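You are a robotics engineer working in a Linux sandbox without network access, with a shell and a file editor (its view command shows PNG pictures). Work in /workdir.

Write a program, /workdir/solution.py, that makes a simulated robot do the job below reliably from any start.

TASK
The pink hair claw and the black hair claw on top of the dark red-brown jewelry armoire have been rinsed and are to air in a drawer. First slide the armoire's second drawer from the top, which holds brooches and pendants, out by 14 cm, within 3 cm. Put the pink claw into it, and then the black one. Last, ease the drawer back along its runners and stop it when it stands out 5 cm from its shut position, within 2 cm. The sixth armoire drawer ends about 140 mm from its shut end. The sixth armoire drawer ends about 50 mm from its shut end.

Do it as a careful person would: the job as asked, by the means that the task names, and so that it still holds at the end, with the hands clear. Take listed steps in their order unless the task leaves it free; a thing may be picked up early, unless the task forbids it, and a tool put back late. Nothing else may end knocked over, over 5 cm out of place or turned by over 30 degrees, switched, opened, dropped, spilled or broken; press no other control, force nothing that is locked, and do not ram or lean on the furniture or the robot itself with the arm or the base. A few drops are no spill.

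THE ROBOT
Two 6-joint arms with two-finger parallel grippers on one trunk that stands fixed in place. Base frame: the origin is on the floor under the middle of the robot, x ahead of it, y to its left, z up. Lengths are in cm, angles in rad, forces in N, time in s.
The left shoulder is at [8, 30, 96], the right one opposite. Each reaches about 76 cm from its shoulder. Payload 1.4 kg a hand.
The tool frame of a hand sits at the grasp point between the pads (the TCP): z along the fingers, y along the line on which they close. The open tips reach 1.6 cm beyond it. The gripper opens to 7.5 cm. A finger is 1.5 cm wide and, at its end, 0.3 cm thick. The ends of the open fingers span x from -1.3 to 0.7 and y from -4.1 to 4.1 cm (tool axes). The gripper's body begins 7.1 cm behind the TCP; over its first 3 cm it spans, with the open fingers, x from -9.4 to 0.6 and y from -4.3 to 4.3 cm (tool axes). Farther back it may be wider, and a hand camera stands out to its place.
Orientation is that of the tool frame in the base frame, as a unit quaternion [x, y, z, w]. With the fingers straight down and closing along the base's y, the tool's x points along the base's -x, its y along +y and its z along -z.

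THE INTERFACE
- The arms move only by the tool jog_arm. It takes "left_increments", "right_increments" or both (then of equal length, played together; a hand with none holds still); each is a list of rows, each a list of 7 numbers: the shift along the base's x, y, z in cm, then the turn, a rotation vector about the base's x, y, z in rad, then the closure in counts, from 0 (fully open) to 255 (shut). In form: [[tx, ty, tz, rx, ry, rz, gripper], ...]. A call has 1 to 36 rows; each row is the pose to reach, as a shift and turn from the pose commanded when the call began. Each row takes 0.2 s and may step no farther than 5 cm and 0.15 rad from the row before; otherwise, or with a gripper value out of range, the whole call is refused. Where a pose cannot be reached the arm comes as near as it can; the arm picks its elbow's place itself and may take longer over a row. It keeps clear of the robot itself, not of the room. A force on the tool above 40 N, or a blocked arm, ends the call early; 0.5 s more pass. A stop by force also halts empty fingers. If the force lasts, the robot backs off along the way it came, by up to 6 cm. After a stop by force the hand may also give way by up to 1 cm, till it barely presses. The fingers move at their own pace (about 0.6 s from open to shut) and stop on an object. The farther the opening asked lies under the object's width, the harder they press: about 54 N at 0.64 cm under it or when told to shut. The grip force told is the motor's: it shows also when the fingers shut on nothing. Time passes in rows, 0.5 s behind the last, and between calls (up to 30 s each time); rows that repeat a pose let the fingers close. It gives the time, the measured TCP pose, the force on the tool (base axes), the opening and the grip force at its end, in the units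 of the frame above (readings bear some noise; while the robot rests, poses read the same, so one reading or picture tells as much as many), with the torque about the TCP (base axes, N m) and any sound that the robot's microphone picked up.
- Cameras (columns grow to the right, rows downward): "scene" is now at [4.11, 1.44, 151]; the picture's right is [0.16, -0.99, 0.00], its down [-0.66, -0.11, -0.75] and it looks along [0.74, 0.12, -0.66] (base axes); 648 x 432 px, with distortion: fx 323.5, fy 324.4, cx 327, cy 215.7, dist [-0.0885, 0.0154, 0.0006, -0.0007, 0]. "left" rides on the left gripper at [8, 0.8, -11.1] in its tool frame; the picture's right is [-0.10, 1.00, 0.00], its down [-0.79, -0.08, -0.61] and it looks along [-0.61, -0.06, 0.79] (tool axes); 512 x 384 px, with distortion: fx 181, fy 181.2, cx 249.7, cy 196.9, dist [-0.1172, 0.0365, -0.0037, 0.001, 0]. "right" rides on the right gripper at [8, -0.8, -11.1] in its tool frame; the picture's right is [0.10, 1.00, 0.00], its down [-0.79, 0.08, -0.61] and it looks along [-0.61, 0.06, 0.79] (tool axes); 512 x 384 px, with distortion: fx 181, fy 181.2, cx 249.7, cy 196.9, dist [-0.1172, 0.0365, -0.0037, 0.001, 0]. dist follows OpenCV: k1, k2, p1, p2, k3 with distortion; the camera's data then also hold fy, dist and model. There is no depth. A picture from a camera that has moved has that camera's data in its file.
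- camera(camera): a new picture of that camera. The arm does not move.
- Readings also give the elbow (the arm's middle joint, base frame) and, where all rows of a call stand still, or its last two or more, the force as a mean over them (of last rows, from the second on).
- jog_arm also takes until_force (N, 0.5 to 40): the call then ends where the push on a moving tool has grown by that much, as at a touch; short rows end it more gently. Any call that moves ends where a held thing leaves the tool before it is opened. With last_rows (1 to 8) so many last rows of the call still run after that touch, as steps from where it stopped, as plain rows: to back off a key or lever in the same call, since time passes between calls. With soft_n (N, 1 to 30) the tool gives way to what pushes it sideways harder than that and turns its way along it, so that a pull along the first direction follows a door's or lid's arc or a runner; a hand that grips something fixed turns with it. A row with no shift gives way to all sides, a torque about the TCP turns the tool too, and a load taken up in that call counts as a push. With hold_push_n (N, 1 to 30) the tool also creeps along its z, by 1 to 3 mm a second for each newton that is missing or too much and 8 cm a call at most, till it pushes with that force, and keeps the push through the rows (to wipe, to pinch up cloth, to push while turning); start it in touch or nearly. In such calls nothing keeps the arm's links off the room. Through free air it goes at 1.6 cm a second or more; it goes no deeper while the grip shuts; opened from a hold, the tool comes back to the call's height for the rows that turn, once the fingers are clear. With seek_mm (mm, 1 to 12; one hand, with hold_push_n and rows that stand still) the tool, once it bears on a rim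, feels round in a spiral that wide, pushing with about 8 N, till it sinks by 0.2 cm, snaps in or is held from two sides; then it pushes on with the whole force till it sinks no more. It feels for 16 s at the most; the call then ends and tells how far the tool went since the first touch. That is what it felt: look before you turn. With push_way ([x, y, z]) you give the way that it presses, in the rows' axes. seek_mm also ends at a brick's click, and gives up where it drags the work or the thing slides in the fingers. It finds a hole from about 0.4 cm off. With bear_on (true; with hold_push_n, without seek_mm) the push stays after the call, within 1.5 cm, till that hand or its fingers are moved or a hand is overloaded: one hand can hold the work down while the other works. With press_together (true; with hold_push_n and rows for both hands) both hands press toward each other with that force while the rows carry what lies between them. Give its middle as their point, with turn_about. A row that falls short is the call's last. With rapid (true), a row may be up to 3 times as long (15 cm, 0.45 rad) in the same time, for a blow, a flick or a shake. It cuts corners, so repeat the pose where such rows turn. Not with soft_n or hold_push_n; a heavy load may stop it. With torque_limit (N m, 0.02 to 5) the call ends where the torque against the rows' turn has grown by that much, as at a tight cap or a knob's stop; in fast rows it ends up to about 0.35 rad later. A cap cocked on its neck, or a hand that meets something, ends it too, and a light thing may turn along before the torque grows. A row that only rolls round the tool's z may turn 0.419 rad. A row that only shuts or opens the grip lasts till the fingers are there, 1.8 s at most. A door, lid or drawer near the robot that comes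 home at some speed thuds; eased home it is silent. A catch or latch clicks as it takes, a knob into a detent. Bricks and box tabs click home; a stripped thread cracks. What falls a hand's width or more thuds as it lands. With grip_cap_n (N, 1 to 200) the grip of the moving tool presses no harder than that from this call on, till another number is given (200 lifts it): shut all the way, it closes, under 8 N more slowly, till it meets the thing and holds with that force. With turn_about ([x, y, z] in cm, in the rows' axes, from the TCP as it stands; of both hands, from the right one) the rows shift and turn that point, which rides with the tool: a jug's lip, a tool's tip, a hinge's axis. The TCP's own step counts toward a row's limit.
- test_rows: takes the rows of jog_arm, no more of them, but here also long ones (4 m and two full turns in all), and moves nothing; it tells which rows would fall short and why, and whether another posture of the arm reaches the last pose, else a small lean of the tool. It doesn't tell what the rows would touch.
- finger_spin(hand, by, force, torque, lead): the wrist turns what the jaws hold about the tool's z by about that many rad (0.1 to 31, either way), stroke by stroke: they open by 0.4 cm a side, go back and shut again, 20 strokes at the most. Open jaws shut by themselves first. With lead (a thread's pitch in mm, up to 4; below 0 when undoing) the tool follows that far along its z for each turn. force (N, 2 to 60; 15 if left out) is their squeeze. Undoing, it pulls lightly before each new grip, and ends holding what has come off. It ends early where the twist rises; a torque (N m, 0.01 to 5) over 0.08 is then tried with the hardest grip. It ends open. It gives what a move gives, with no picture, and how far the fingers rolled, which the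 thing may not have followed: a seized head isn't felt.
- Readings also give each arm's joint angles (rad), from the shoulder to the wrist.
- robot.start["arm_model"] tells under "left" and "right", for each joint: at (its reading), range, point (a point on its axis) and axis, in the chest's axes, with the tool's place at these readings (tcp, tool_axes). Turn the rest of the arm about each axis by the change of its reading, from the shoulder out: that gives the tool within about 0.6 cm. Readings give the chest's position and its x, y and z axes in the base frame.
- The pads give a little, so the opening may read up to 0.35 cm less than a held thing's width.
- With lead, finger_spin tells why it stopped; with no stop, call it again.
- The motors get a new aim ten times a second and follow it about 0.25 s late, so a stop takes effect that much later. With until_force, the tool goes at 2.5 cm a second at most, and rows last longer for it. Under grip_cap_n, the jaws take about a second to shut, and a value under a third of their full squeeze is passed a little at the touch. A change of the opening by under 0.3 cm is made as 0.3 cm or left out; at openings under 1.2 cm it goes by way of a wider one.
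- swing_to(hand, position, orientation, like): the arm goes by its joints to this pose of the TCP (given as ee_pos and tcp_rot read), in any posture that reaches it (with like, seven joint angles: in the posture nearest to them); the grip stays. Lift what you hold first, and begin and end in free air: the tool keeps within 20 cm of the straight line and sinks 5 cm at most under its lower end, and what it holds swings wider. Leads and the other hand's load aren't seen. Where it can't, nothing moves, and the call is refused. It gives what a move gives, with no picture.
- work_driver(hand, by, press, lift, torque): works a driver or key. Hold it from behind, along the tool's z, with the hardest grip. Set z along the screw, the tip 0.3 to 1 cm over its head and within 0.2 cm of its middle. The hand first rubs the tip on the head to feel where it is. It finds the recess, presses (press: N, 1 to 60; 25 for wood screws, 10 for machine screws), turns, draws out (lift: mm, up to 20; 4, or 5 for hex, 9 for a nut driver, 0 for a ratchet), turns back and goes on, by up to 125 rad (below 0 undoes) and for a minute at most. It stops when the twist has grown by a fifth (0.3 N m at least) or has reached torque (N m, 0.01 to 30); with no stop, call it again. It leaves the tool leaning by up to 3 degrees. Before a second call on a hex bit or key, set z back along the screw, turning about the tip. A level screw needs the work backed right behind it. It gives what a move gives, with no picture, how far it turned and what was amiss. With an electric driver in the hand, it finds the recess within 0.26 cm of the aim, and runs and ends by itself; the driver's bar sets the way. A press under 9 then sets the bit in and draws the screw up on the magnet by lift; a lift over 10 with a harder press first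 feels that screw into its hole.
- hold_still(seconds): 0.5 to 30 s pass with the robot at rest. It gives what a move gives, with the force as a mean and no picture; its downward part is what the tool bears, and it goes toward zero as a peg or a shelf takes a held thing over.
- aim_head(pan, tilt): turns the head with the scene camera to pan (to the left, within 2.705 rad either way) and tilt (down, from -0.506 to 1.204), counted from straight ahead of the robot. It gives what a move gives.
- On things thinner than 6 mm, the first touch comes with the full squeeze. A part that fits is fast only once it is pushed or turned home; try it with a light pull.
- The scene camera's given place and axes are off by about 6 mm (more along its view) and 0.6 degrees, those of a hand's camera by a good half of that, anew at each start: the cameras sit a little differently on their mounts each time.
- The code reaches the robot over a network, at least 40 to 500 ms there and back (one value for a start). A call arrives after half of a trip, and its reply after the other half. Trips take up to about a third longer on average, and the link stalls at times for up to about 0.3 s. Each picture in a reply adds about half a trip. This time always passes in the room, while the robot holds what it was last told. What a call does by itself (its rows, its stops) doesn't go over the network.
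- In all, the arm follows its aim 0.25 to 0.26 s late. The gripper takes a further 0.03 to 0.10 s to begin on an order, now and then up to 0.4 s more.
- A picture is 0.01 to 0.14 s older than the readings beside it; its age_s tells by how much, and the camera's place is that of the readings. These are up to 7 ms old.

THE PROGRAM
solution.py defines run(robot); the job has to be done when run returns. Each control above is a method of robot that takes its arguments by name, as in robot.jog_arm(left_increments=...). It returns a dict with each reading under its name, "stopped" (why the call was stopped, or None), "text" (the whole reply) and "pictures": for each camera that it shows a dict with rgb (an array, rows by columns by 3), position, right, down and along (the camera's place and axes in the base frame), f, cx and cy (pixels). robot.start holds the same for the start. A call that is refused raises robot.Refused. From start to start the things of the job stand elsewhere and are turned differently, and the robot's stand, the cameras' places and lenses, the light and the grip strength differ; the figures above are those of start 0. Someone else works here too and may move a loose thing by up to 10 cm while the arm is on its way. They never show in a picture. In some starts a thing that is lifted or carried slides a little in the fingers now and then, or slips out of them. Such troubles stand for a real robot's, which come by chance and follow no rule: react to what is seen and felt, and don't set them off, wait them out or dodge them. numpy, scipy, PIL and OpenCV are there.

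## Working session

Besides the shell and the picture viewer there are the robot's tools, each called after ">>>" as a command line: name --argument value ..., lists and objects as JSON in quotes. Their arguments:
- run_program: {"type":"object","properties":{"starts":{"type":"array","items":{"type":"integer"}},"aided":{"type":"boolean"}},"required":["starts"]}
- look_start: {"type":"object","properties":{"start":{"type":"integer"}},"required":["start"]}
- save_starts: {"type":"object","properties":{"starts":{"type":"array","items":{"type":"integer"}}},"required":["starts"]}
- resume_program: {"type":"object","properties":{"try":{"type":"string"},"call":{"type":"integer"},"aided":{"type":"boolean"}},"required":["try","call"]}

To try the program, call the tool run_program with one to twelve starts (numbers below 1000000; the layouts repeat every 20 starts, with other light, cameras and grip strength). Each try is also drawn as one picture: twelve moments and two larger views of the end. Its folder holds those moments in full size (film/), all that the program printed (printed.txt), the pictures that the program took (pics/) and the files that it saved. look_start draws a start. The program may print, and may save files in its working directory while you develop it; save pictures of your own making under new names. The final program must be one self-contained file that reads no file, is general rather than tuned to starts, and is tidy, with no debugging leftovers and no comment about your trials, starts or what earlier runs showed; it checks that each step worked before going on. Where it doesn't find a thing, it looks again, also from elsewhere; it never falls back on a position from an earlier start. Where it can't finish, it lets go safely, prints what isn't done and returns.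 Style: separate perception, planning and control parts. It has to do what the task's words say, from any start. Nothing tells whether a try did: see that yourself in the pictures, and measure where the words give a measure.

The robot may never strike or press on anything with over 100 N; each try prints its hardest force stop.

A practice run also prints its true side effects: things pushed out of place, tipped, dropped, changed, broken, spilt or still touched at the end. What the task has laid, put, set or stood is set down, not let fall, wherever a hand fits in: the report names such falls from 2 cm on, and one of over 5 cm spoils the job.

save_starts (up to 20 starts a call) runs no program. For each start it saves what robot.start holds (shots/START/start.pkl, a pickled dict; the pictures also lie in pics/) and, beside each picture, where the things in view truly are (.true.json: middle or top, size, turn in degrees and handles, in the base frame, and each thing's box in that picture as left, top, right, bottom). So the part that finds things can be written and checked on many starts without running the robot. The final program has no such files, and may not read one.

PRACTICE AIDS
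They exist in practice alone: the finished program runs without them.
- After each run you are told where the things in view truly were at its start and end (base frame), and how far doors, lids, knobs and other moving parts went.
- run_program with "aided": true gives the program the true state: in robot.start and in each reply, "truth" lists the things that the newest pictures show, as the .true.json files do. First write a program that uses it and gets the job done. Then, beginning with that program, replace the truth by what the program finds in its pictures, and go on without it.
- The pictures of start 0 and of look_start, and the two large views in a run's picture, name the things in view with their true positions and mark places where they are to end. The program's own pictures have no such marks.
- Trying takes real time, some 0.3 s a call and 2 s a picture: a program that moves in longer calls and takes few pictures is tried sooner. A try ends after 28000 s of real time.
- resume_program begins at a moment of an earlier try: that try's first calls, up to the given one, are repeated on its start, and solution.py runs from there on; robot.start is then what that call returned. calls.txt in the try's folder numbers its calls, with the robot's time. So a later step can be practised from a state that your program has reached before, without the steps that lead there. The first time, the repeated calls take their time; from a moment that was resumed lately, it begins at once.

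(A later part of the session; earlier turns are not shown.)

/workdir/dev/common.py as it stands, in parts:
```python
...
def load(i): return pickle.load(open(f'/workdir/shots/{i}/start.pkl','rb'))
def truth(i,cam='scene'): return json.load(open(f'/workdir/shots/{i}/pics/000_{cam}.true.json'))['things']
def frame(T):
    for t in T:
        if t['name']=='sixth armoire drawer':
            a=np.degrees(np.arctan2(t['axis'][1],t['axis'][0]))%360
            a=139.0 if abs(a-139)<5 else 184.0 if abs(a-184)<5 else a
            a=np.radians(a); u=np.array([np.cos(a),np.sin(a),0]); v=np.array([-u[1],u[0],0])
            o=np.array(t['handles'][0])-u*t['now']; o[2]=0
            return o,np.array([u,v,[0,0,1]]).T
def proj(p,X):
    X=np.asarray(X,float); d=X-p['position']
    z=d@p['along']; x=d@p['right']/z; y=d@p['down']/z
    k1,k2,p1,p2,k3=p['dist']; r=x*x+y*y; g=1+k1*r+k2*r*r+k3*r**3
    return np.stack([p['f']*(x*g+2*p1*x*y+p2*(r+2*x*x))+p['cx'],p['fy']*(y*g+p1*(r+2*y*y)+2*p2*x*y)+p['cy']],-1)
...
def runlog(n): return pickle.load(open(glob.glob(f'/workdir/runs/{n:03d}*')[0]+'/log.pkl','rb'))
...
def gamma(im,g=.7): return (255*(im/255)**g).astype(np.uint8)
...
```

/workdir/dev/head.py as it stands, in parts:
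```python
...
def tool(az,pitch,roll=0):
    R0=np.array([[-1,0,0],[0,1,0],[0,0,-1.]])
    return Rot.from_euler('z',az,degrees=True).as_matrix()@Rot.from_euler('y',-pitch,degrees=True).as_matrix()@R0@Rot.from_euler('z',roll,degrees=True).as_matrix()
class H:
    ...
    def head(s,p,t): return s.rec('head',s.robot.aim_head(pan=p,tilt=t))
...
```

View /workdir/view/a.png

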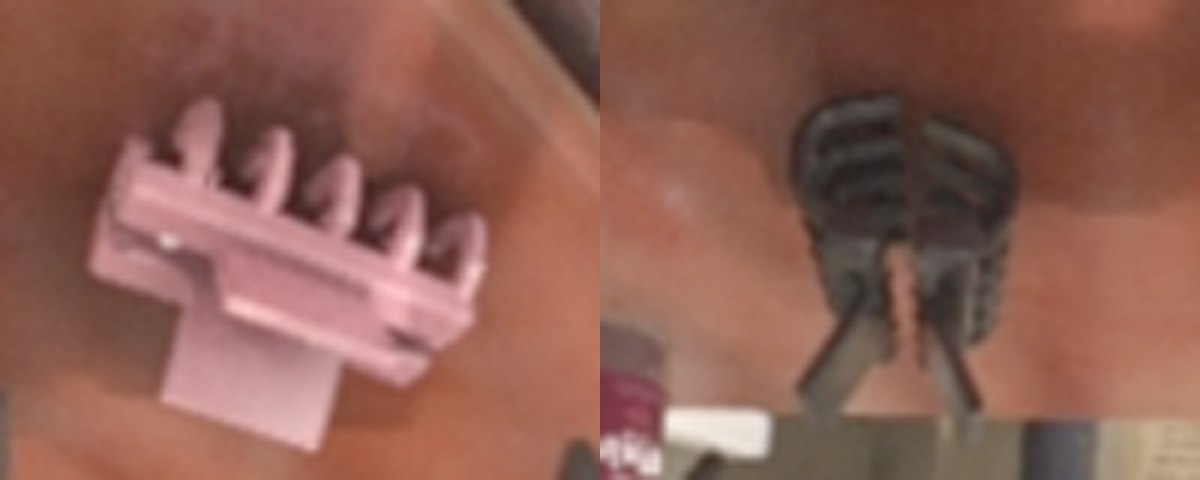

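```bash
mkdir -p /workdir/src; cd /workdir/src; cat > 00_head.py <<'E'
"""Air two hair claws in the second drawer of a jewelry armoire.

Lengths are in cm, angles in rad.  All planning is done in the armoire's frame:
the origin is on the floor under the tip of the shut drawers' knobs, u (first
axis) points out of the front, v runs along the front and z is up.

Parts: geometry, models of the things and of the robot, perception, planning,
control, and the job itself.
"""
from dataclasses import dataclass, field, replace

import cv2
import numpy as np
from scipy.spatial.transform import Rotation

E
cat > 10_geometry.py <<'E'

# ------------------------------------------------------------------ geometry

OUT, ALONG, UP = np.eye(3)


def unit(vectors):
    return vectors / np.maximum(np.linalg.norm(vectors, axis=-1, keepdims=True), 1e-9)


def dot(a, b):
    return np.sum(a * b, axis=-1)


def turn(rotation_vectors):
    vectors = np.asarray(rotation_vectors, float)
    matrices = Rotation.from_rotvec(vectors.reshape(-1, 3)).as_matrix()
    return matrices.reshape(vectors.shape + (3,))


def turn_vector(matrices):
    vectors = Rotation.from_matrix(matrices.reshape(-1, 3, 3)).as_rotvec()
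    return vectors.reshape(matrices.shape[:-1])


def lattice(*axes):
    """All combinations of the given values, one per row."""
    return np.stack(np.meshgrid(*axes, indexing="ij"), -1).reshape(-1, len(axes))


def resample(polyline, step):
    """Evenly spaced points on a polyline, with the unit tangents there."""
    polyline = np.asarray(polyline, float)
    legs = np.diff(polyline, axis=0)
    ends = np.r_[0, np.cumsum(np.linalg.norm(legs, axis=1))]
    count = max(1, round(ends[-1] / step))
    at = (np.arange(count) + 0.5) * ends[-1] / count
    leg = np.searchsorted(ends, at) - 1
    tangents = unit(legs[leg])
    return polyline[leg] + tangents * (at - ends[leg])[:, None], tangents


@dataclass
class Pose:
    """A rigid pose, or an array of them; the columns of R are its axes."""
    R: np.ndarray
    p: np.ndarray

    def __matmul__(self, other):
        return Pose(self.R @ other.R, self.p + (self.R @ other.p[..., None])[..., 0])

    def __getitem__(self, index):
        return Pose(self.R[index], self.p[index])

    def inverse(self):
        back = np.swapaxes(self.R, -1, -2)
        return Pose(back, -(back @ self.p[..., None])[..., 0])

    def carry(self, points):
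        return np.asarray(points) @ np.swapaxes(self.R, -1, -2) + self.p[..., None, :]

    def shifted(self, shift):
        p = self.p + shift
        return Pose(np.broadcast_to(self.R, p.shape + (3,)), p)

    def nudged(self, step):
        """Moved by step = (shift, turn about its own origin), in the outer axes."""
        return Pose(turn(step[..., 3:6]) @ self.R, self.p + step[..., :3])

    def step_to(self, other):
        spin = turn_vector(other.R @ np.swapaxes(self.R, -1, -2))
        return np.concatenate([other.p - self.p, spin], -1)


def level_pose(place, yaw):
    return Pose(turn(np.multiply.outer(yaw, UP)), np.asarray(place, float))

E
cat > 20_things.py <<'E'

# ------------------------------------------------------ models of the things

TOP_Z = 103.1
RIM_Z, RIM_RADIUS = 102.25, 0.8
HALF_RIM = [(-1.7, 0), (-1.85, 3), (-2.3, 6), (-3.0, 9), (-3.5, 12), (-3.6, 14),
            (-2.0, 16.1), (-3.6, 21.2), (-36.2, 21.2), (-36.2, 0)]
RIM = np.array(HALF_RIM + [(u, -v) for u, v in HALF_RIM[-2::-1]])
FRONT_HALF, FRONT_MIDDLE, FRONT_END, FRONT_BACK = 15.1, -2.54, -3.65, -4.85
FRONTS = [(92.5, 97.2), (83.4, 92.0), (73.9, 82.9), (64.5, 73.4), (55.0, 64.0)]
KNOB_HEIGHTS = [95.0, 87.8, 78.5, 69.1, 59.6]
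DRAWER = 1
PLATE_U, PLATE_RADIUS = -2.35, 1.45
KNOB_U, KNOB_WIDTH = -0.7, 2.0
TRAY_Z, TRAY_HALF, TRAY_WALL_Z, TRAY_BACK = 84.1, 14.4, 90.5, -32.7
POST_U, POST_V, POST_RADIUS = -5.6, 17.8, 2.0


def front_u(v):
    """Where the bowed face of a shut drawer lies."""
    return FRONT_MIDDLE + (FRONT_END - FRONT_MIDDLE) * (np.asarray(v) / FRONT_HALF) ** 2


def lid_outline():
    """The outer edge of the armoire's top, seen from above."""
    return RIM + RIM_RADIUS * np.sign(RIM - RIM.mean(0))


@dataclass
class Edges:
    """Points on edges that show in pictures.  A rounded edge has a radius and
    shows where the line of sight grazes it, on the side that `outward` names."""
    points: np.ndarray
    tangents: np.ndarray
    outward: np.ndarray
    radius: np.ndarray
    slides: np.ndarray

    def __getitem__(self, index):
        return Edges(*(values[index] for values in vars(self).values()))

    @staticmethod
    def along(polyline, step=1.0, outward=(0, 0, 0), radius=0.0, slides=False):
        points, tangents = resample(polyline, step)
        ones = np.ones(len(points))
        return Edges(points, tangents, np.outer(ones, outward), ones * radius, ones * slides)

    @staticmethod
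    def joined(parts):
        return Edges(*(np.concatenate(values)
                       for values in zip(*(vars(part).values() for part in parts))))


def armoire_edges():
    rim = Edges.along(np.c_[RIM, np.full(len(RIM), RIM_Z)], radius=RIM_RADIUS)
    rim.outward = np.cross(rim.tangents, UP)
    parts = [rim]
    across = np.linspace(-FRONT_HALF, FRONT_HALF, 13)
    circle = np.linspace(0, 2 * np.pi, 25)
    for index, ((low, high), knob_z) in enumerate(zip(FRONTS, KNOB_HEIGHTS)):
        slides = index == DRAWER
        for z in (low, high):
            bow = np.c_[front_u(across), across, np.full(13, z)]
            parts.append(Edges.along(bow, 1.5, slides=slides))
        for v in (-FRONT_HALF, FRONT_HALF):
            parts.append(Edges.along([(FRONT_END, v, low), (FRONT_END, v, high)], slides=slides))
        plate = np.c_[np.full(25, PLATE_U), PLATE_RADIUS * np.cos(circle),
                      knob_z + PLATE_RADIUS * np.sin(circle)]
        parts.append(Edges.along(plate, 0.6, slides=slides))
    high = FRONTS[DRAWER][1]
    parts.append(Edges.along([(FRONT_BACK, -FRONT_HALF, high), (FRONT_BACK, FRONT_HALF, high)],
                             slides=True))
    for side in (-1, 1):
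        wall = [(u, side * (TRAY_HALF + 0.4), TRAY_WALL_Z) for u in (FRONT_BACK, -22)]
        parts.append(Edges.along(wall, slides=True))
        post = [(POST_U, side * POST_V, z) for z in (60, 87)]
        parts.append(Edges.along(post, 2.0, outward=side * ALONG, radius=POST_RADIUS))
    return Edges.joined(parts)


def sight_blockers(opening):
    """Boxes (low corner, high corner) that lie just inside the armoire's wood."""
    low, high = FRONTS[DRAWER]
    boxes = [[(-35, -19.0, 0), (FRONT_END - 0.4, 19.0, 101.5)],
             [(-36, -21.0, 101.8), (-3.7, 21.0, 102.8)],
             [(-36, -7.0, 101.8), (-2.4, 7.0, 102.8)],
             [(opening + FRONT_BACK + 0.2, -14.9, low + 0.2), (opening + FRONT_END - 0.2, 14.9, high - 0.2)],
             [(-30, -14.6, low + 0.2), (opening + FRONT_BACK, 14.6, TRAY_WALL_Z - 0.3)]]
    return np.array(boxes)

E
cat > 30_robot.py <<'E'

# -------------------------------------------------------- model of the robot

SIDES = {"left": 1, "right": -1}
FULL_GAP = 7.5


class ArmModel:
    """Kinematics of one arm in the base frame; joint angles come six to a row."""
    SHOULDER_OFFSET, UPPER_ARM, FOREARM, ELBOW_BEND = 2.0, 26.4, 25.22, 0.2402
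    WRIST_LINK = 7.41
    WRIST_IN_TOOL = np.array([-4.45, 0.0, -16.6])

    def __init__(self, side, start):
        model = start["arm_model"][side]
        self.sign = SIDES[side]
        self.limits = np.delete(model["range"], 2, axis=0)
        self.shoulder = np.array([*model["point"][0][:2], model["point"][1][2]]) + start["chest position"]

    def forward(self, q):
        """The tool's pose, and the arm's skeleton: shoulder, elbow, forearm's end,
        wrist centre and the end of the wrist motor."""
        azimuth = -self.sign * q[..., 0]
        radial = np.stack([np.cos(azimuth), np.sin(azimuth), 0 * azimuth], -1)
        sideways = np.cross(UP, radial)

        def leaning(angle):
            return radial * np.sin(angle)[..., None] + UP * np.cos(angle)[..., None]

        pitch = q[..., 1] + q[..., 2] + q[..., 3]
        shoulder = self.shoulder + self.SHOULDER_OFFSET * radial
        elbow = shoulder + self.UPPER_ARM * leaning(q[..., 1])
        cuff = elbow + self.FOREARM * leaning(q[..., 1] + q[..., 2] - self.ELBOW_BEND)
        wrist = cuff + self.WRIST_LINK * leaning(pitch)
        swing = (self.sign * (q[..., 4] - np.pi / 2))[..., None]
        roll = (self.sign * q[..., 5])[..., None]
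        z = leaning(pitch) * np.cos(swing) + sideways * np.sin(swing)
        belly = leaning(pitch + np.pi / 2)
        x = belly * np.cos(roll) - np.cross(z, belly) * np.sin(roll)
        R = np.stack([x, np.cross(z, x), z], -1)
        skeleton = np.stack([shoulder, elbow, cuff, wrist, wrist - 7.0 * belly], -2)
        return Pose(R, wrist - R @ self.WRIST_IN_TOOL), skeleton

    def inverse(self, tool):
        """Joint angles (elbow up) and the slack in rad to the nearest limit,
        which is negative where the pose is out of reach."""
        x, y, z = np.moveaxis(tool.R, -1, 0)
        wrist = tool.p + tool.R @ self.WRIST_IN_TOOL - self.shoulder
        radial = unit(wrist * [1, 1, 0])
        pitch = np.arctan2(dot(z, radial), z[..., 2]) % (2 * np.pi)
        out = dot(wrist, radial) - self.SHOULDER_OFFSET - self.WRIST_LINK * np.sin(pitch)
        rise = wrist[..., 2] - self.WRIST_LINK * np.cos(pitch)
        a, b = self.UPPER_ARM, self.FOREARM
        bend = np.arccos(np.clip((out ** 2 + rise ** 2 - a * a - b * b) / (2 * a * b), -1, 1))
        lean = np.arctan2(out, rise) - np.arctan2(b * np.sin(bend), a + b * np.cos(bend))
        belly = radial * np.cos(pitch)[..., None] - UP * np.sin(pitch)[..., None]
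        q = np.stack([-self.sign * np.arctan2(radial[..., 1], radial[..., 0]),
                      lean, bend + self.ELBOW_BEND, pitch - lean - bend - self.ELBOW_BEND,
                      np.pi / 2 + self.sign * np.arcsin(np.clip(dot(z, np.cross(UP, radial)), -1, 1)),
                      self.sign * np.arctan2(dot(y, belly), dot(x, belly))], -1)
        slack = np.minimum(q - self.limits[:, 0], self.limits[:, 1] - q).min(-1)
        return q, np.minimum(slack, 0.2 * (a + b - np.hypot(out, rise)))

    def jacobian(self, q):
        """Step of the tool (shift, turn) for each joint's angle."""
        here = self.forward(q)[0]
        return here.step_to(self.forward(q + 1e-4 * np.eye(6))[0]).T / 1e-4


def hand_hulls(gap):
    """Corners of the gripper's convex parts, in the tool's frame."""
    profile = [(0.3, 1.7, 0.3), (-1.2, 1.7, 0.3), (0.6, -4.8, 2.7), (-9.4, -4.6, 2.7),
               (0.6, -6.5, 2.7), (-9.4, -6.5, 2.7)]
    fingers = [np.array([(x, side * (gap / 2 + y), z) for x, z, thick in profile for y in (0, thick)])
               for side in (-1, 1)]
    return fingers + [lattice((-9.4, 0.6), (-4.3, 4.3), (-8.5, -5.6)),
                      lattice((-7.5, -1.4), (-3, 3), (-19, -8.5))]

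E
cat > 40_vision.py <<'E'

# ---------------------------------------------------------------- perception

class View:
    """A picture with its lens, and the camera's pose as the robot reads it."""
    BINS = 8

    def __init__(self, picture):
        self.rgb = np.asarray(picture["rgb"], np.float32)
        self.size = np.array(self.rgb.shape[1::-1])
        axes = np.column_stack([picture[name] for name in ("right", "down", "along")])
        self.read_pose = Pose(turn(turn_vector(axes)), np.array(picture["position"], float))
        self.focal = np.array([picture["f"], picture.get("fy", picture["f"])])
        self.centre = np.array([picture["cx"], picture["cy"]])
        self.lens = np.array(picture.get("dist", np.zeros(5)), float)
        self.pose = None
        self.hidden = np.zeros(self.rgb.shape[:2], np.uint8)
        smooth = np.log(cv2.GaussianBlur(self.rgb, (0, 0), 0.6) + 10)
        self.light = smooth.mean(-1)
        self.red = smooth[..., 0] - smooth[..., 1]
        self.blue = smooth[..., 2] - smooth[..., 1]
        self.strength = self._edge_strength()

    def _edge_strength(self):
        """For each direction, how clearly an edge with that normal shows (0 to 1)."""
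        y, x = np.mgrid[-5:6, -5:6]
        maps = []
        for angle in np.arange(self.BINS) * np.pi / self.BINS:
            across, along = x * np.cos(angle) + y * np.sin(angle), y * np.cos(angle) - x * np.sin(angle)
            kernel = across * np.exp(-across ** 2 / 1.1 - along ** 2 / 9)
            kernel = (kernel / np.sum(kernel * across)).astype(np.float32)
            slope = np.hypot(cv2.filter2D(self.light, -1, kernel) / 0.07,
                             cv2.filter2D(self.red, -1, kernel) / 0.04)
            maps.append(slope / (1 + slope))
        return np.array(maps)

    def project(self, points, pose=None):
        """Pixels of the points; those far off the view's axis land outside the picture."""
        pose = pose or self.pose
        local = (points - pose.p[..., None, :]) @ pose.R
        flat = local[..., :2] / np.maximum(local[..., 2:], 0.05)
        flat *= np.minimum(1, 2.6 / np.maximum(np.linalg.norm(flat, axis=-1, keepdims=True), 1e-9))
        x, y = flat[..., 0], flat[..., 1]
        k1, k2, p1, p2, k3 = self.lens
        r2 = x * x + y * y
        gain = 1 + r2 * (k1 + r2 * (k2 + r2 * k3))
        bent = np.stack([x * gain + 2 * p1 * x * y + p2 * (r2 + 2 * x * x),
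                         y * gain + p1 * (r2 + 2 * y * y) + 2 * p2 * x * y], -1)
        return bent * self.focal + self.centre

    def shows(self, pixels, border=3):
        """Which pixels lie in the picture and are not hidden by the robot."""
        column, row = np.moveaxis(np.clip(pixels, 0, self.size - 1).round().astype(int), -1, 0)
        inside = np.all((pixels >= border) & (pixels < self.size - border), -1)
        return inside & (self.hidden[row, column] == 0)

    def hide(self, hulls, pose, margin):
        """Mark convex bodies, widened by a margin in pixels, as hiding what is behind them."""
        for corners in hulls:
            outline = cv2.convexHull(self.project(corners, pose).round().astype(np.int32))
            cv2.fillConvexPoly(self.hidden, outline, 1)
            cv2.polylines(self.hidden, [outline], True, 1, 2 * margin + 1)


def sample(image, pixels):
    """Interpolated values of an image at an (n, m, 2) array of pixels."""
    return cv2.remap(image, pixels.astype(np.float32), None, cv2.INTER_LINEAR,
                     borderMode=cv2.BORDER_REPLICATE)


def sight_is_blocked(eye, points, boxes):
    rays = (points - eye)[:, None, :]
    cuts = (boxes[:, None] - eye).transpose(2, 1, 0, 3) / np.where(np.abs(rays) < 1e-9, 1e-9, rays)
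    enter, leave = cuts.min(0).max(-1), cuts.max(0).min(-1)
    return np.any((enter < leave) & (enter < 1) & (leave > 0), -1)


@dataclass
class Fit:
    """A camera's pose and the drawer's opening, with their covariance (shift, turn, opening)."""
    pose: Pose
    opening: float
    cover: np.ndarray
    support: float = 0.0
    count: int = 0

    def nudged(self, step):
        return replace(self, pose=self.pose.nudged(step), opening=self.opening + step[6])

    def step_to(self, other):
        return np.r_[self.pose.step_to(other.pose), other.opening - self.opening]


class EdgeFitter:
    """Finds a camera's pose by laying a model's edges on those of its picture."""

    def __init__(self, view, edges, blockers=None):
        self.view, self.edges, self.blockers = view, edges, blockers
        self.random = np.random.default_rng(0)
        self.stack = view.strength.reshape(-1, view.size[0])

    def _lay_out(self, fit):
        """Pixels and normals of the visible edge points, and how the pixels move with the fit."""
        edges, view = self.edges, self.view
        points = edges.points + np.outer(edges.slides, OUT) * fit.opening
        graze = unit(np.cross(points - fit.pose.p, edges.tangents))
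        points = points + graze * (edges.radius * np.sign(dot(graze, edges.outward)))[:, None]
        pixels = view.project(points, fit.pose)
        run = view.project(points + 0.01 * edges.tangents, fit.pose) - pixels
        seen = view.shows(pixels) & (np.linalg.norm(run, axis=1) > 0.008)
        if self.blockers:
            seen &= ~sight_is_blocked(fit.pose.p, points, self.blockers(fit.opening))
        points, pixels, run = points[seen], pixels[seen], unit(run[seen])
        moved = view.project(points, fit.pose.nudged(1e-4 * np.eye(6)))
        slid = view.project(points + 1e-4 * np.outer(edges.slides[seen], OUT), fit.pose)
        motion = (np.concatenate([moved, slid[None]]) - pixels) / 1e-4
        return pixels, np.c_[-run[:, 1], run[:, 0]], motion

    def _look_up(self, stack, pixels, normals):
        bins = np.round(np.arctan2(normals[:, 1], normals[:, 0]) / np.pi * View.BINS) % View.BINS
        pixels = np.clip(pixels, 0, self.view.size - 1) + np.outer(bins, (0, self.view.size[1]))
        return sample(stack, pixels)

    def _contrast(self, blur):
        """Edge strength, blurred, above that of its surroundings."""
        maps = [cv2.GaussianBlur(m, (0, 0), blur) - cv2.blur(m, (int(6 * blur) + 9,) * 2)
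                for m in self.view.strength]
        return (np.array(maps) * (self.view.hidden == 0)).reshape(self.stack.shape)

    def _search(self, prior, keep=4):
        """Some distinct rough fits, from random trials that narrow in on the best."""
        pixels, normals, motion = self._lay_out(prior)
        stride = max(1, len(pixels) // 200)
        pixels, normals, motion = pixels[::stride], normals[::stride], motion[:, ::stride]
        motion = np.tensordot(np.linalg.cholesky(prior.cover).T, motion, 1).astype(np.float32)
        sway = motion.reshape(7, -1) @ motion.reshape(7, -1).T / len(pixels)

        def rate(trials, stack):
            shown = self._look_up(stack, pixels + np.tensordot(trials, motion, 1), normals)
            return shown.mean(1) - 0.0015 * dot(trials, trials)

        stacks = {blur: self._contrast(blur) for blur in (3.0, 1.8, 1.0)}
        trials = self.random.normal(0, 1.15, (12000, 7))
        scores = rate(trials, stacks[3.0])
        found = []
        for _ in range(keep):
            best = trials[np.argmax(scores)]
            scores[dot((trials - best) @ sway, trials - best) < 7 ** 2] = -np.inf
            for blur in (3.0, 3.0, 1.8, 1.8, 1.0):
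                spread = np.linalg.cholesky(np.linalg.inv(sway / (0.7 * blur) ** 2 + 2 * np.eye(7)))
                near = best + self.random.normal(size=(600, 7)) @ spread.T
                best = near[np.argsort(rate(near, stacks[blur]))[-12:]].mean(0)
            found.append(prior.nudged(np.linalg.cholesky(prior.cover) @ best))
        return found, stacks[1.0]

    def _settle(self, fit, prior):
        """Pull each edge point to the nearest clear edge, by robust least squares."""
        trust = np.linalg.inv(prior.cover)
        offsets = np.arange(-4, 4.01, 0.25)
        for reach in (2.5, 2.0, 1.6, 1.3, 1.0, 1.0):
            pixels, normals, motion = self._lay_out(fit)
            if len(pixels) < 20:
                return replace(prior, support=0.0, count=0)
            profiles = self._look_up(self.stack, pixels + offsets[:, None, None] * normals, normals)
            peaks = (profiles >= np.roll(profiles, 1, 0)) & (profiles >= np.roll(profiles, -1, 0))
            peaks[[0, -1]] = False
            pull = peaks * profiles ** 2 * np.exp(-0.5 * (offsets[:, None] / reach) ** 2)
            misses, weights = offsets[pull.argmax(0)], pull.max(0)
            slopes = dot(motion, normals).T
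            information = slopes.T @ (slopes * weights[:, None])
            step = np.linalg.solve(information + trust,
                                   slopes.T @ (weights * misses) + trust @ fit.step_to(prior))
            fit = fit.nudged(step)
        return replace(fit, cover=np.linalg.inv(information / 4 + trust),
                       support=float(np.mean(weights > 0.12)), count=len(pixels))

    def fit(self, prior):
        if len(self._lay_out(prior)[0]) < 20:
            return replace(prior, support=0.0, count=0)
        guesses, contrast = self._search(prior)

        def merit(fit):
            if not fit.count:
                return -np.inf
            pixels, normals, _ = self._lay_out(fit)
            off = prior.step_to(fit)
            return (self._look_up(contrast, pixels[None], normals).mean()
                    - 0.0015 * off @ np.linalg.solve(prior.cover, off))

        return max((self._settle(guess, prior) for guess in guesses), key=merit)


def pivot_cover(lever, shift, spin):
    """Covariance of a pose that may shift, and turn about a point `lever` away from it."""
    spread = np.eye(6)
    spread[:3, 3:] = np.cross(np.eye(3), -np.asarray(lever)).T
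    return spread @ np.diag(np.r_[np.ones(3) * shift, np.ones(3) * spin] ** 2) @ spread.T


def with_opening(cover, opening_doubt):
    full = np.eye(7) * opening_doubt ** 2
    full[:6, :6] = cover
    return full


def find_armoire_roughly(view):
    """The armoire's pose in the base frame, from its red top as seen from the head."""
    xs, ys = np.arange(0.0, 140), np.arange(-100.0, 100)
    plane = lattice(xs, ys, [TOP_Z])
    pixels = view.project(plane, view.read_pose).reshape(len(xs), len(ys), 2)
    wood = np.clip((view.red - np.median(view.red) - 0.25) / 0.2, 0, 1)
    wood *= np.clip((view.light - np.median(view.light) + 0.75) / 0.3, 0, 1)
    chart = sample(wood.astype(np.float32), pixels) * view.shows(pixels)
    middle = np.array([RIM[:, 0].mean() / 2 + RIM[:, 0].min() / 4, 0])
    best = (0.0, None)
    for yaw in np.radians(np.arange(90, 271, 3)):
        spin = turn(yaw * UP)[:2, :2]
        shape = np.zeros((81, 81), np.float32)
        cv2.fillPoly(shape, [((lid_outline() - middle) @ spin.T + 40)[:, ::-1].round().astype(np.int32)], 1)
        border = cv2.dilate(shape, np.ones((9, 9))) - shape
        scores = cv2.filter2D(chart, -1, shape / shape.sum() - border / border.sum())
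        row, column = np.unravel_index(scores.argmax(), scores.shape)
        place = np.array([xs[row], ys[column]])
        facing = -place @ spin[:, 0] / np.linalg.norm(place)
        if scores.max() > best[0] and facing > 0.5:
            best = (scores.max(), level_pose([*(place - spin @ middle), 0], yaw))
    return best

E
cat > /workdir/dev/lib.py <<'E'
import glob,sys
sys.path.insert(0,'/workdir/dev')
_src=''.join(open(f).read() for f in sorted(glob.glob('/workdir/src/[0-9]*.py')))
exec(compile(_src,'/workdir/dev/_all.py','exec')); open('/workdir/dev/_all.py','w').write(_src)
from common import load,truth,frame,runlog,gamma,grid
import pickle,time
def true_frame(i):
    o,R=frame(truth(i%20)); return Pose(R,o)
def overlay(view,fitter,fit,s=2,g=.7):
    im=cv2.resize(gamma(view.rgb[:,:,::-1],g),None,fx=s,fy=s,interpolation=cv2.INTER_CUBIC)
    px,n,_=fitter._lay_out(fit)
    for p in px: cv2.circle(im,tuple(int(x) for x in ((p+.5)*s-.5)*8),8,(0,255,0),-1,cv2.LINE_AA,3)
    return im
def tile(ims,cols,name='a'):
    ims=list(ims)
    while len(ims)%cols: ims.append(ims[0]*0)
    cv2.imwrite(f'/workdir/view/{name}.png',np.vstack([np.hstack(ims[j:j+cols]) for j in range(0,len(ims),cols)]))
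E
cat > /workdir/dev/t1.py <<'E'
from lib import *
E=armoire_edges(); ims=[]
for i in range(20):
    s=load(i); t=time.time(); v=View(s['pictures']['scene']); sc,F=find_armoire_roughly(v); T=true_frame(i)
    cam=F.inverse()@v.read_pose
    cover=pivot_cover(np.array([-18,0,103])-cam.p,[1.5,1.5,.8],np.radians([.8,.8,3]))
    ft=EdgeFitter(v,E,sight_blockers); fit=ft.fit(Fit(cam,0.,with_opening(cover,.01)))
    G=v.read_pose@fit.pose.inverse(); err=(T.inverse()@v.read_pose).step_to(fit.pose)
    e0=T.step_to(F)
    print(i,round(sc,2),e0[:2].round(1),np.degrees(e0[5]).round(1),'|',err[:3].round(2),np.degrees(err[3:]).round(2),round(fit.support,2),fit.count,round(time.time()-t,1))
    if i in(0,7,9,16):
        c=v.project(np.array([[-10,0,90.]]),fit.pose)[0]; im=overlay(v,ft,fit,3); x,y=int(c[0]*3),int(np.clip(c[1]*3,330,960)); ims.append(im[y-330:y+330,x-330:x+330])
tile(ims,2)
s=load(0)
for h in SIDES:
    m=ArmModel(h,s); q=np.delete(s[h+'_joint angles'],2); P,_=m.forward(q); print(P.p,s[h+'_ee_pos'],m.inverse(P),q)
    q=q+.3; print(m.inverse(m.forward(q)[0])[0]-q)
E
cd /workdir/dev; python3 t1.py
```

```text
0 0.76 [-0.6  1.8] -1.0 | [-0.96  0.42 -1.04] [0.26 0.4  0.35] 0.86 537 3.2
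1 0.69 [-3.2 -0.1] -1.0 | [-1.03 -0.21 -0.26] [0.27 0.29 0.61] 0.86 537 1.3
2 0.76 [-1.7  0.7] -1.0 | [-1.93 -1.12 -1.64] [0.08 0.28 0.14] 0.79 537 1.2
3 0.69 [-0.  -1.6] 2.0 | [-1.47 -0.84 -1.77] [ 0.11 -0.25  0.67] 0.71 537 2.1
4 0.72 [-1.1  0.5] 2.0 | [-2.01  0.13 -1.47] [ 0.2  -0.08  0.28] 0.73 537 1.4
5 0.68 [-0.6  0.9] -1.0 | [-0.41 -0.16 -1.36] [ 0.04  0.64 -0.23] 0.71 537 2.0
6 0.73 [0.3 0.9] -1.0 | [-0.94 -0.07 -0.64] [ 0.72 -0.01  0.16] 0.82 537 2.0
7 0.74 [0.8 0.9] -1.0 | [-0.95 -0.9  -1.98] [ 0.55  0.05 -0.27] 0.82 537 1.2
8 0.76 [0.4 0.8] -1.0 | [-0.73  0.37 -1.35] [-0.07  0.17  0.27] 0.86 537 2.1
9 0.72 [-1.7  0.9] -1.0 | [-1.44 -0.18 -0.42] [0.14 0.16 0.47] 0.82 537 1.3
10 0.75 [-0.2  0.9] -1.0 | [-1.51 -0.12 -0.96] [ 0.35 -0.32 -0.01] 0.75 537 2.4
11 0.71 [-0.6 -0.1] -1.0 | [-1.07  0.44 -1.06] [-0.24 -0.1   0.7 ] 0.69 537 1.4
12 0.72 [-3.2  2.4] -1.0 | [-1.27 -0.35 -0.59] [ 0.04  0.79 -0.2 ] 0.77 537 2.1
13 0.7 [-1.  -1.6] 2.0 | [-1.32 -0.2  -1.31] [-0.11 -0.01  0.96] 0.7 537 2.4
14 0.7 [-1.6  0.8] -1.0 | [-0.89  0.69 -0.48] [-0.14  0.54  0.95] 0.83 537 2.4
15 0.75 [-0.7 -1. ] -1.0 | [-0.97  0.03 -1.11] [-0.39 -0.28  0.83] 0.77 537 2.3
16 0.73 [-1.2  0.9] -1.0 | [-1.69  0.06 -2.  ] [0.   0.27 0.5 ] 0.85 537 2.0
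17 0.7 [-1.2  2.4] -1.0 | [-1.07  0.73 -0.77] [0.33 0.6  0.03] 0.8 537 2.2
18 0.72 [-2.2  0.9] -1.0 | [-1.56  0.12 -0.79] [0.3  0.28 0.14] 0.79 537 1.2
19 0.76 [0.3 0.7] -1.0 | [-1.41 -0.62 -1.53] [0.44 0.13 0.15] 0.83 537 2.2
[39.57219916 29.97391865 88.65964301] [39.61, 29.96, 88.68] (array([ 0.005,  0.466,  1.623,  1.056,  1.578, -0.005]), np.float64(0.47989000000000015)) [ 0.005  0.466  1.623  1.056  1.578 -0.005]
[ 5.55111512e-17  1.11022302e-16 -4.44089210e-16  2.22044605e-16
  0.00000000e+00  5.55111512e-17]
[ 37.81119114 -40.94947056  88.56902007] [37.92, -40.98, 88.55] (array([-0.29 ,  0.452,  1.646,  1.037,  1.576, -0.298]), np.float64(0.49889000000000006)) [-0.29   0.452  1.646  1.037  1.576 -0.298]
[-4.16333634e-17  0.00000000e+00 -4.44089210e-16  8.88178420e-16
  0.00000000e+00 -4.42354486e-17]
```

View /workdir/view/a.png

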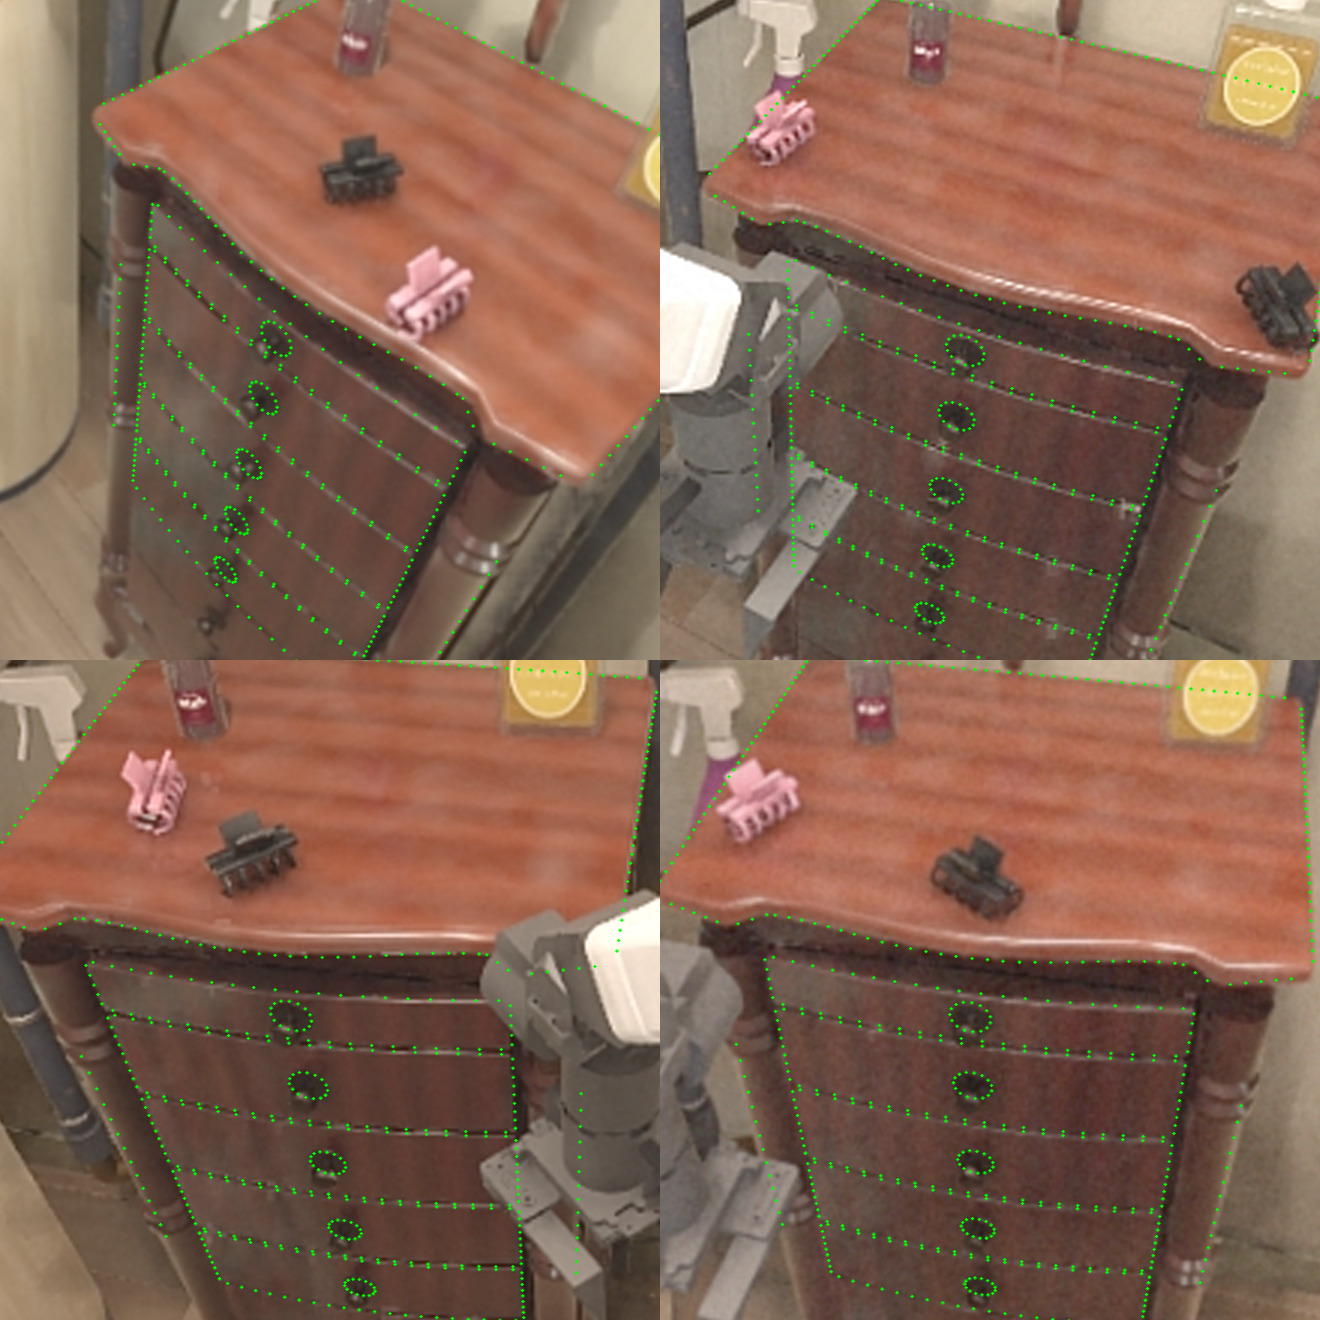

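```bash
cd /workdir/dev; cat > data.py <<'E'
from lib import *
import lib
def read_tool(r,h): return Pose(Rotation.from_quat(r[h+'_tcp_rot']).as_matrix(),np.array(r[h+'_ee_pos']))
def items_from(start,log,layout,tag):
    T=true_frame(layout); out=[]; last=start; D=0
    for k,(t,r) in enumerate([('s',start)]+list(log)):
        if 'left_ee_pos' in r: last=r
        for x in r.get('truth',[]):
            if x['name']=='sixth armoire drawer': D=x['now']
        for c,p in r.get('pictures',{}).items():
            out.append(dict(tag=f'{tag}.{k}{c[0]}',cam=c,pic=p,T=T,D=D,r=last,start=start,run=tag))
    return out
def prep(it):
    v=View(it['pic']); T=it['T']; cam=T.inverse()@v.read_pose
    for h in SIDES:
        if it['cam'] in(h,'scene'):
            tool=read_tool(it['r'],h)
            v.hide([tool.carry(x) for x in hand_hulls(it['r'][h+'_finger_gap'])],v.read_pose,6 if it['cam']==h else 8)
            if it['cam']=='scene':
                sk=ArmModel(h,it['start']).forward(np.delete(it['r'][h+'_joint angles'],2))[1]
                cube=lattice(*[(-4,4)]*3)
                v.hide([np.r_[a+cube,b+cube] for a,b in zip(sk[:-1],sk[1:])],v.read_pose,3)
    if it['cam']=='scene': cover=pivot_cover([0,0,0],.5,np.radians(.4))
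    else: cover=pivot_cover(T.inverse().carry([read_tool(it['r'],it['cam']).p])[0]-cam.p,1.0,np.radians(2.8))
    return v,Fit(cam,it['D'],with_opening(cover,.02))
E
cat > ba.py <<'E'
from data import *
import sys
items=[]
for i in range(20): items+=[x for x in items_from(load(i),[],i,f's{i}') if x['cam']=='scene']
for run,lay in eval(sys.argv[1]): items+=items_from(load(lay%20),runlog(run),lay,f'r{run}')[3:]
G=lib.__dict__
names=['RIM_Z','RIM_RADIUS','FRONT_HALF','FRONT_MIDDLE','FRONT_END','FRONT_BACK','PLATE_U','PLATE_RADIUS','TRAY_HALF','TRAY_WALL_Z','POST_U','POST_V','POST_RADIUS']
x0=np.r_[[G[n] for n in names],np.ravel(FRONTS),KNOB_HEIGHTS,np.ravel(HALF_RIM)]
sig=np.ones(len(x0))*.7; n=len(names); sig[n+10:n+13]=.02; sig[n+15+1]=sig[-1]=1e-4; sig[n+15+3:n+15+12:2]=.01; sig[0]=.08; sig[1]=.15; sig[5]=.08; sig[8]=.2
def setp(x):
    for k,a in zip(names,x): G[k]=a
    G['FRONTS']=x[n:n+10].reshape(5,2); G['KNOB_HEIGHTS']=x[n+10:n+15]; H=x[n+15:].reshape(-1,2)
    G['RIM']=np.r_[H,H[-2::-1]*[1,-1]]
    return armoire_edges()
x=x0.copy(); E=setp(x)
for it in items:
    it['v'],it['prior']=prep(it); it['v'].rgb=None
    pr=it['prior'] if it['cam']!='scene' else replace(it['prior'],cover=it['prior'].cover*4)
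    it['fit']=EdgeFitter(it['v'],E,sight_blockers).fit(pr)
for rnd in range(10):
    E=setp(x); Es=[setp(x+1e-6*e) for e in np.eye(len(x))]; setp(x)
    A=np.diag(1/sig**2); b=(x0-x)/sig**2
    for it in items:
        v=it['v']; ft=EdgeFitter(v,E,sight_blockers); fit=it['fit']=ft._settle(it['fit'],it['prior'])
        if fit.count<60: continue
        def pts(E):
            p=E.points+np.outer(E.slides,OUT)*fit.opening; g=unit(np.cross(p-fit.pose.p,E.tangents))
            return v.project(p+g*(E.radius*np.sign(dot(g,E.outward)))[:,None],fit.pose)
        px,nr,mo=ft._lay_out(fit); al=pts(E); idx=np.abs(px[:,None]-al[None]).sum(-1).argmin(1)
        Jm=np.array([dot((pts(e)[idx]-px)/1e-6,nr) for e in Es]).T; Jp=dot(mo,nr).T
        off=np.arange(-4,4.01,.25); pr=ft._look_up(ft.stack,px+off[:,None,None]*nr,nr)
        pk=(pr>=np.roll(pr,1,0))&(pr>=np.roll(pr,-1,0)); pk[[0,-1]]=False
        pull=pk*pr**2*np.exp(-.5*(off[:,None]/(2 if rnd<5 else 1.3))**2); m,w=off[pull.argmax(0)],pull.max(0)/3
        tr=np.linalg.inv(it['prior'].cover); Hpp=Jp.T@(Jp*w[:,None])+tr; Hpm=Jp.T@(Jm*w[:,None]); bp=Jp.T@(w*m)+tr@fit.step_to(it['prior'])
        A+=Jm.T@(Jm*w[:,None])-Hpm.T@np.linalg.solve(Hpp,Hpm); b+=Jm.T@(w*m)-Hpm.T@np.linalg.solve(Hpp,bp)
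    x=x+np.linalg.solve(A,b)
E=setp(x)
print({k:round(G[k],2).item() for k in names}); print(G['FRONTS'].round(2).tolist(),G['KNOB_HEIGHTS'].round(2).tolist(),x[n+15:].reshape(-1,2).round(2).tolist())
e=np.array([it['prior'].step_to(it['fit']) for it in items[:20]]); e[:,3:]*=57.3; print(e.mean(0).round(2),e.std(0).round(2))
ims=[]
for it in items[20:]:
    if it['cam']=='scene': continue
    f=it['fit']; tool=it['T'].inverse()@read_tool(it['r'],it['cam']); true=f.pose@it['prior'].pose.inverse()@tool; d=tool.step_to(true)
    if '-v' in sys.argv: print(it['tag'],d[:3].round(2),np.degrees(d[3:]).round(1),round(f.support,2),f.count)
    it['v'].rgb=it['pic']['rgb']; ims.append(overlay(it['v'],EdgeFitter(it['v'],E,sight_blockers),f,1.4))
tile([ims[i] for i in eval(sys.argv[2])],2)
E
time python3 ba.py "[(5,1),(6,13)]" "(0,4,6,7,8,13)" -v
```

```text
{'RIM_Z': 102.35, 'RIM_RADIUS': 0.84, 'FRONT_HALF': 15.31, 'FRONT_MIDDLE': -1.99, 'FRONT_END': -3.46, 'FRONT_BACK': -4.73, 'PLATE_U': -2.06, 'PLATE_RADIUS': 1.46, 'TRAY_HALF': 14.62, 'TRAY_WALL_Z': 91.52, 'POST_U': -5.18, 'POST_V': 18.16, 'POST_RADIUS': 2.25}
[[92.66, 97.73], [83.41, 92.05], [73.65, 82.77], [64.5, 73.31], [54.94, 64.0]] [95.0, 87.8, 78.5, 68.9, 59.48] [[-1.88, -0.0], [-2.1, 3.0], [-2.5, 6.0], [-3.01, 9.0], [-3.4, 12.0], [-3.59, 14.0], [-2.07, 16.82], [-3.08, 21.65], [-36.82, 21.66], [-36.77, 0.0]]
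[-0.19  0.12  0.01  0.13  0.12  0.1  -0.02] [0.38 0.37 0.46 0.19 0.28 0.28 0.1 ]
r5.5l [-0.29 -0.5  -1.88] [-0.8 -3.8  1.7] 0.94 239
r5.7l [-0.27 -0.5  -2.02] [-0.9 -3.9  1.9] 0.9 231
r5.10l [-0.28 -0.6  -2.  ] [-0.9 -4.   1.8] 0.93 226
r5.12l [-0.34 -0.68 -2.17] [-1.1 -3.9  2.3] 0.85 241
r5.14l [-0.33 -0.92 -2.07] [-1.4 -3.5  2. ] 0.93 264
r5.18l [-0.26 -0.96 -1.89] [-1.6 -3.   2. ] 0.94 299
r5.20l [ 0.12 -0.71 -1.  ] [-1.8 -3.4  1.9] 0.89 397
r5.22l [ 0.24 -0.69 -0.72] [-1.5 -3.   1.4] 0.73 261
r6.15r [-0.31  0.32  0.39] [0.1 1.6 0.1] 0.77 343
r6.17r [-0.45  0.37  0.15] [-0.   1.9 -0.1] 0.78 420
r6.19r [-0.51  0.08 -0.64] [-0.5  2.9 -0.5] 0.65 426
r6.21r [-0.42 -0.67 -0.94] [-0.   3.7  0. ] 0.69 412
r6.23r [-0.49  0.38  0.  ] [-0.2  2.  -0.1] 0.78 424
r6.25r [-0.25  0.17  0.33] [ 0.2  1.4 -1.1] 0.97 89
r6.27r [-0.35  0.14  0.18] [-0.   1.4 -1.4] 0.9 83
real	1m13.553s
user	1m35.437s
sys	0m18.418s
```

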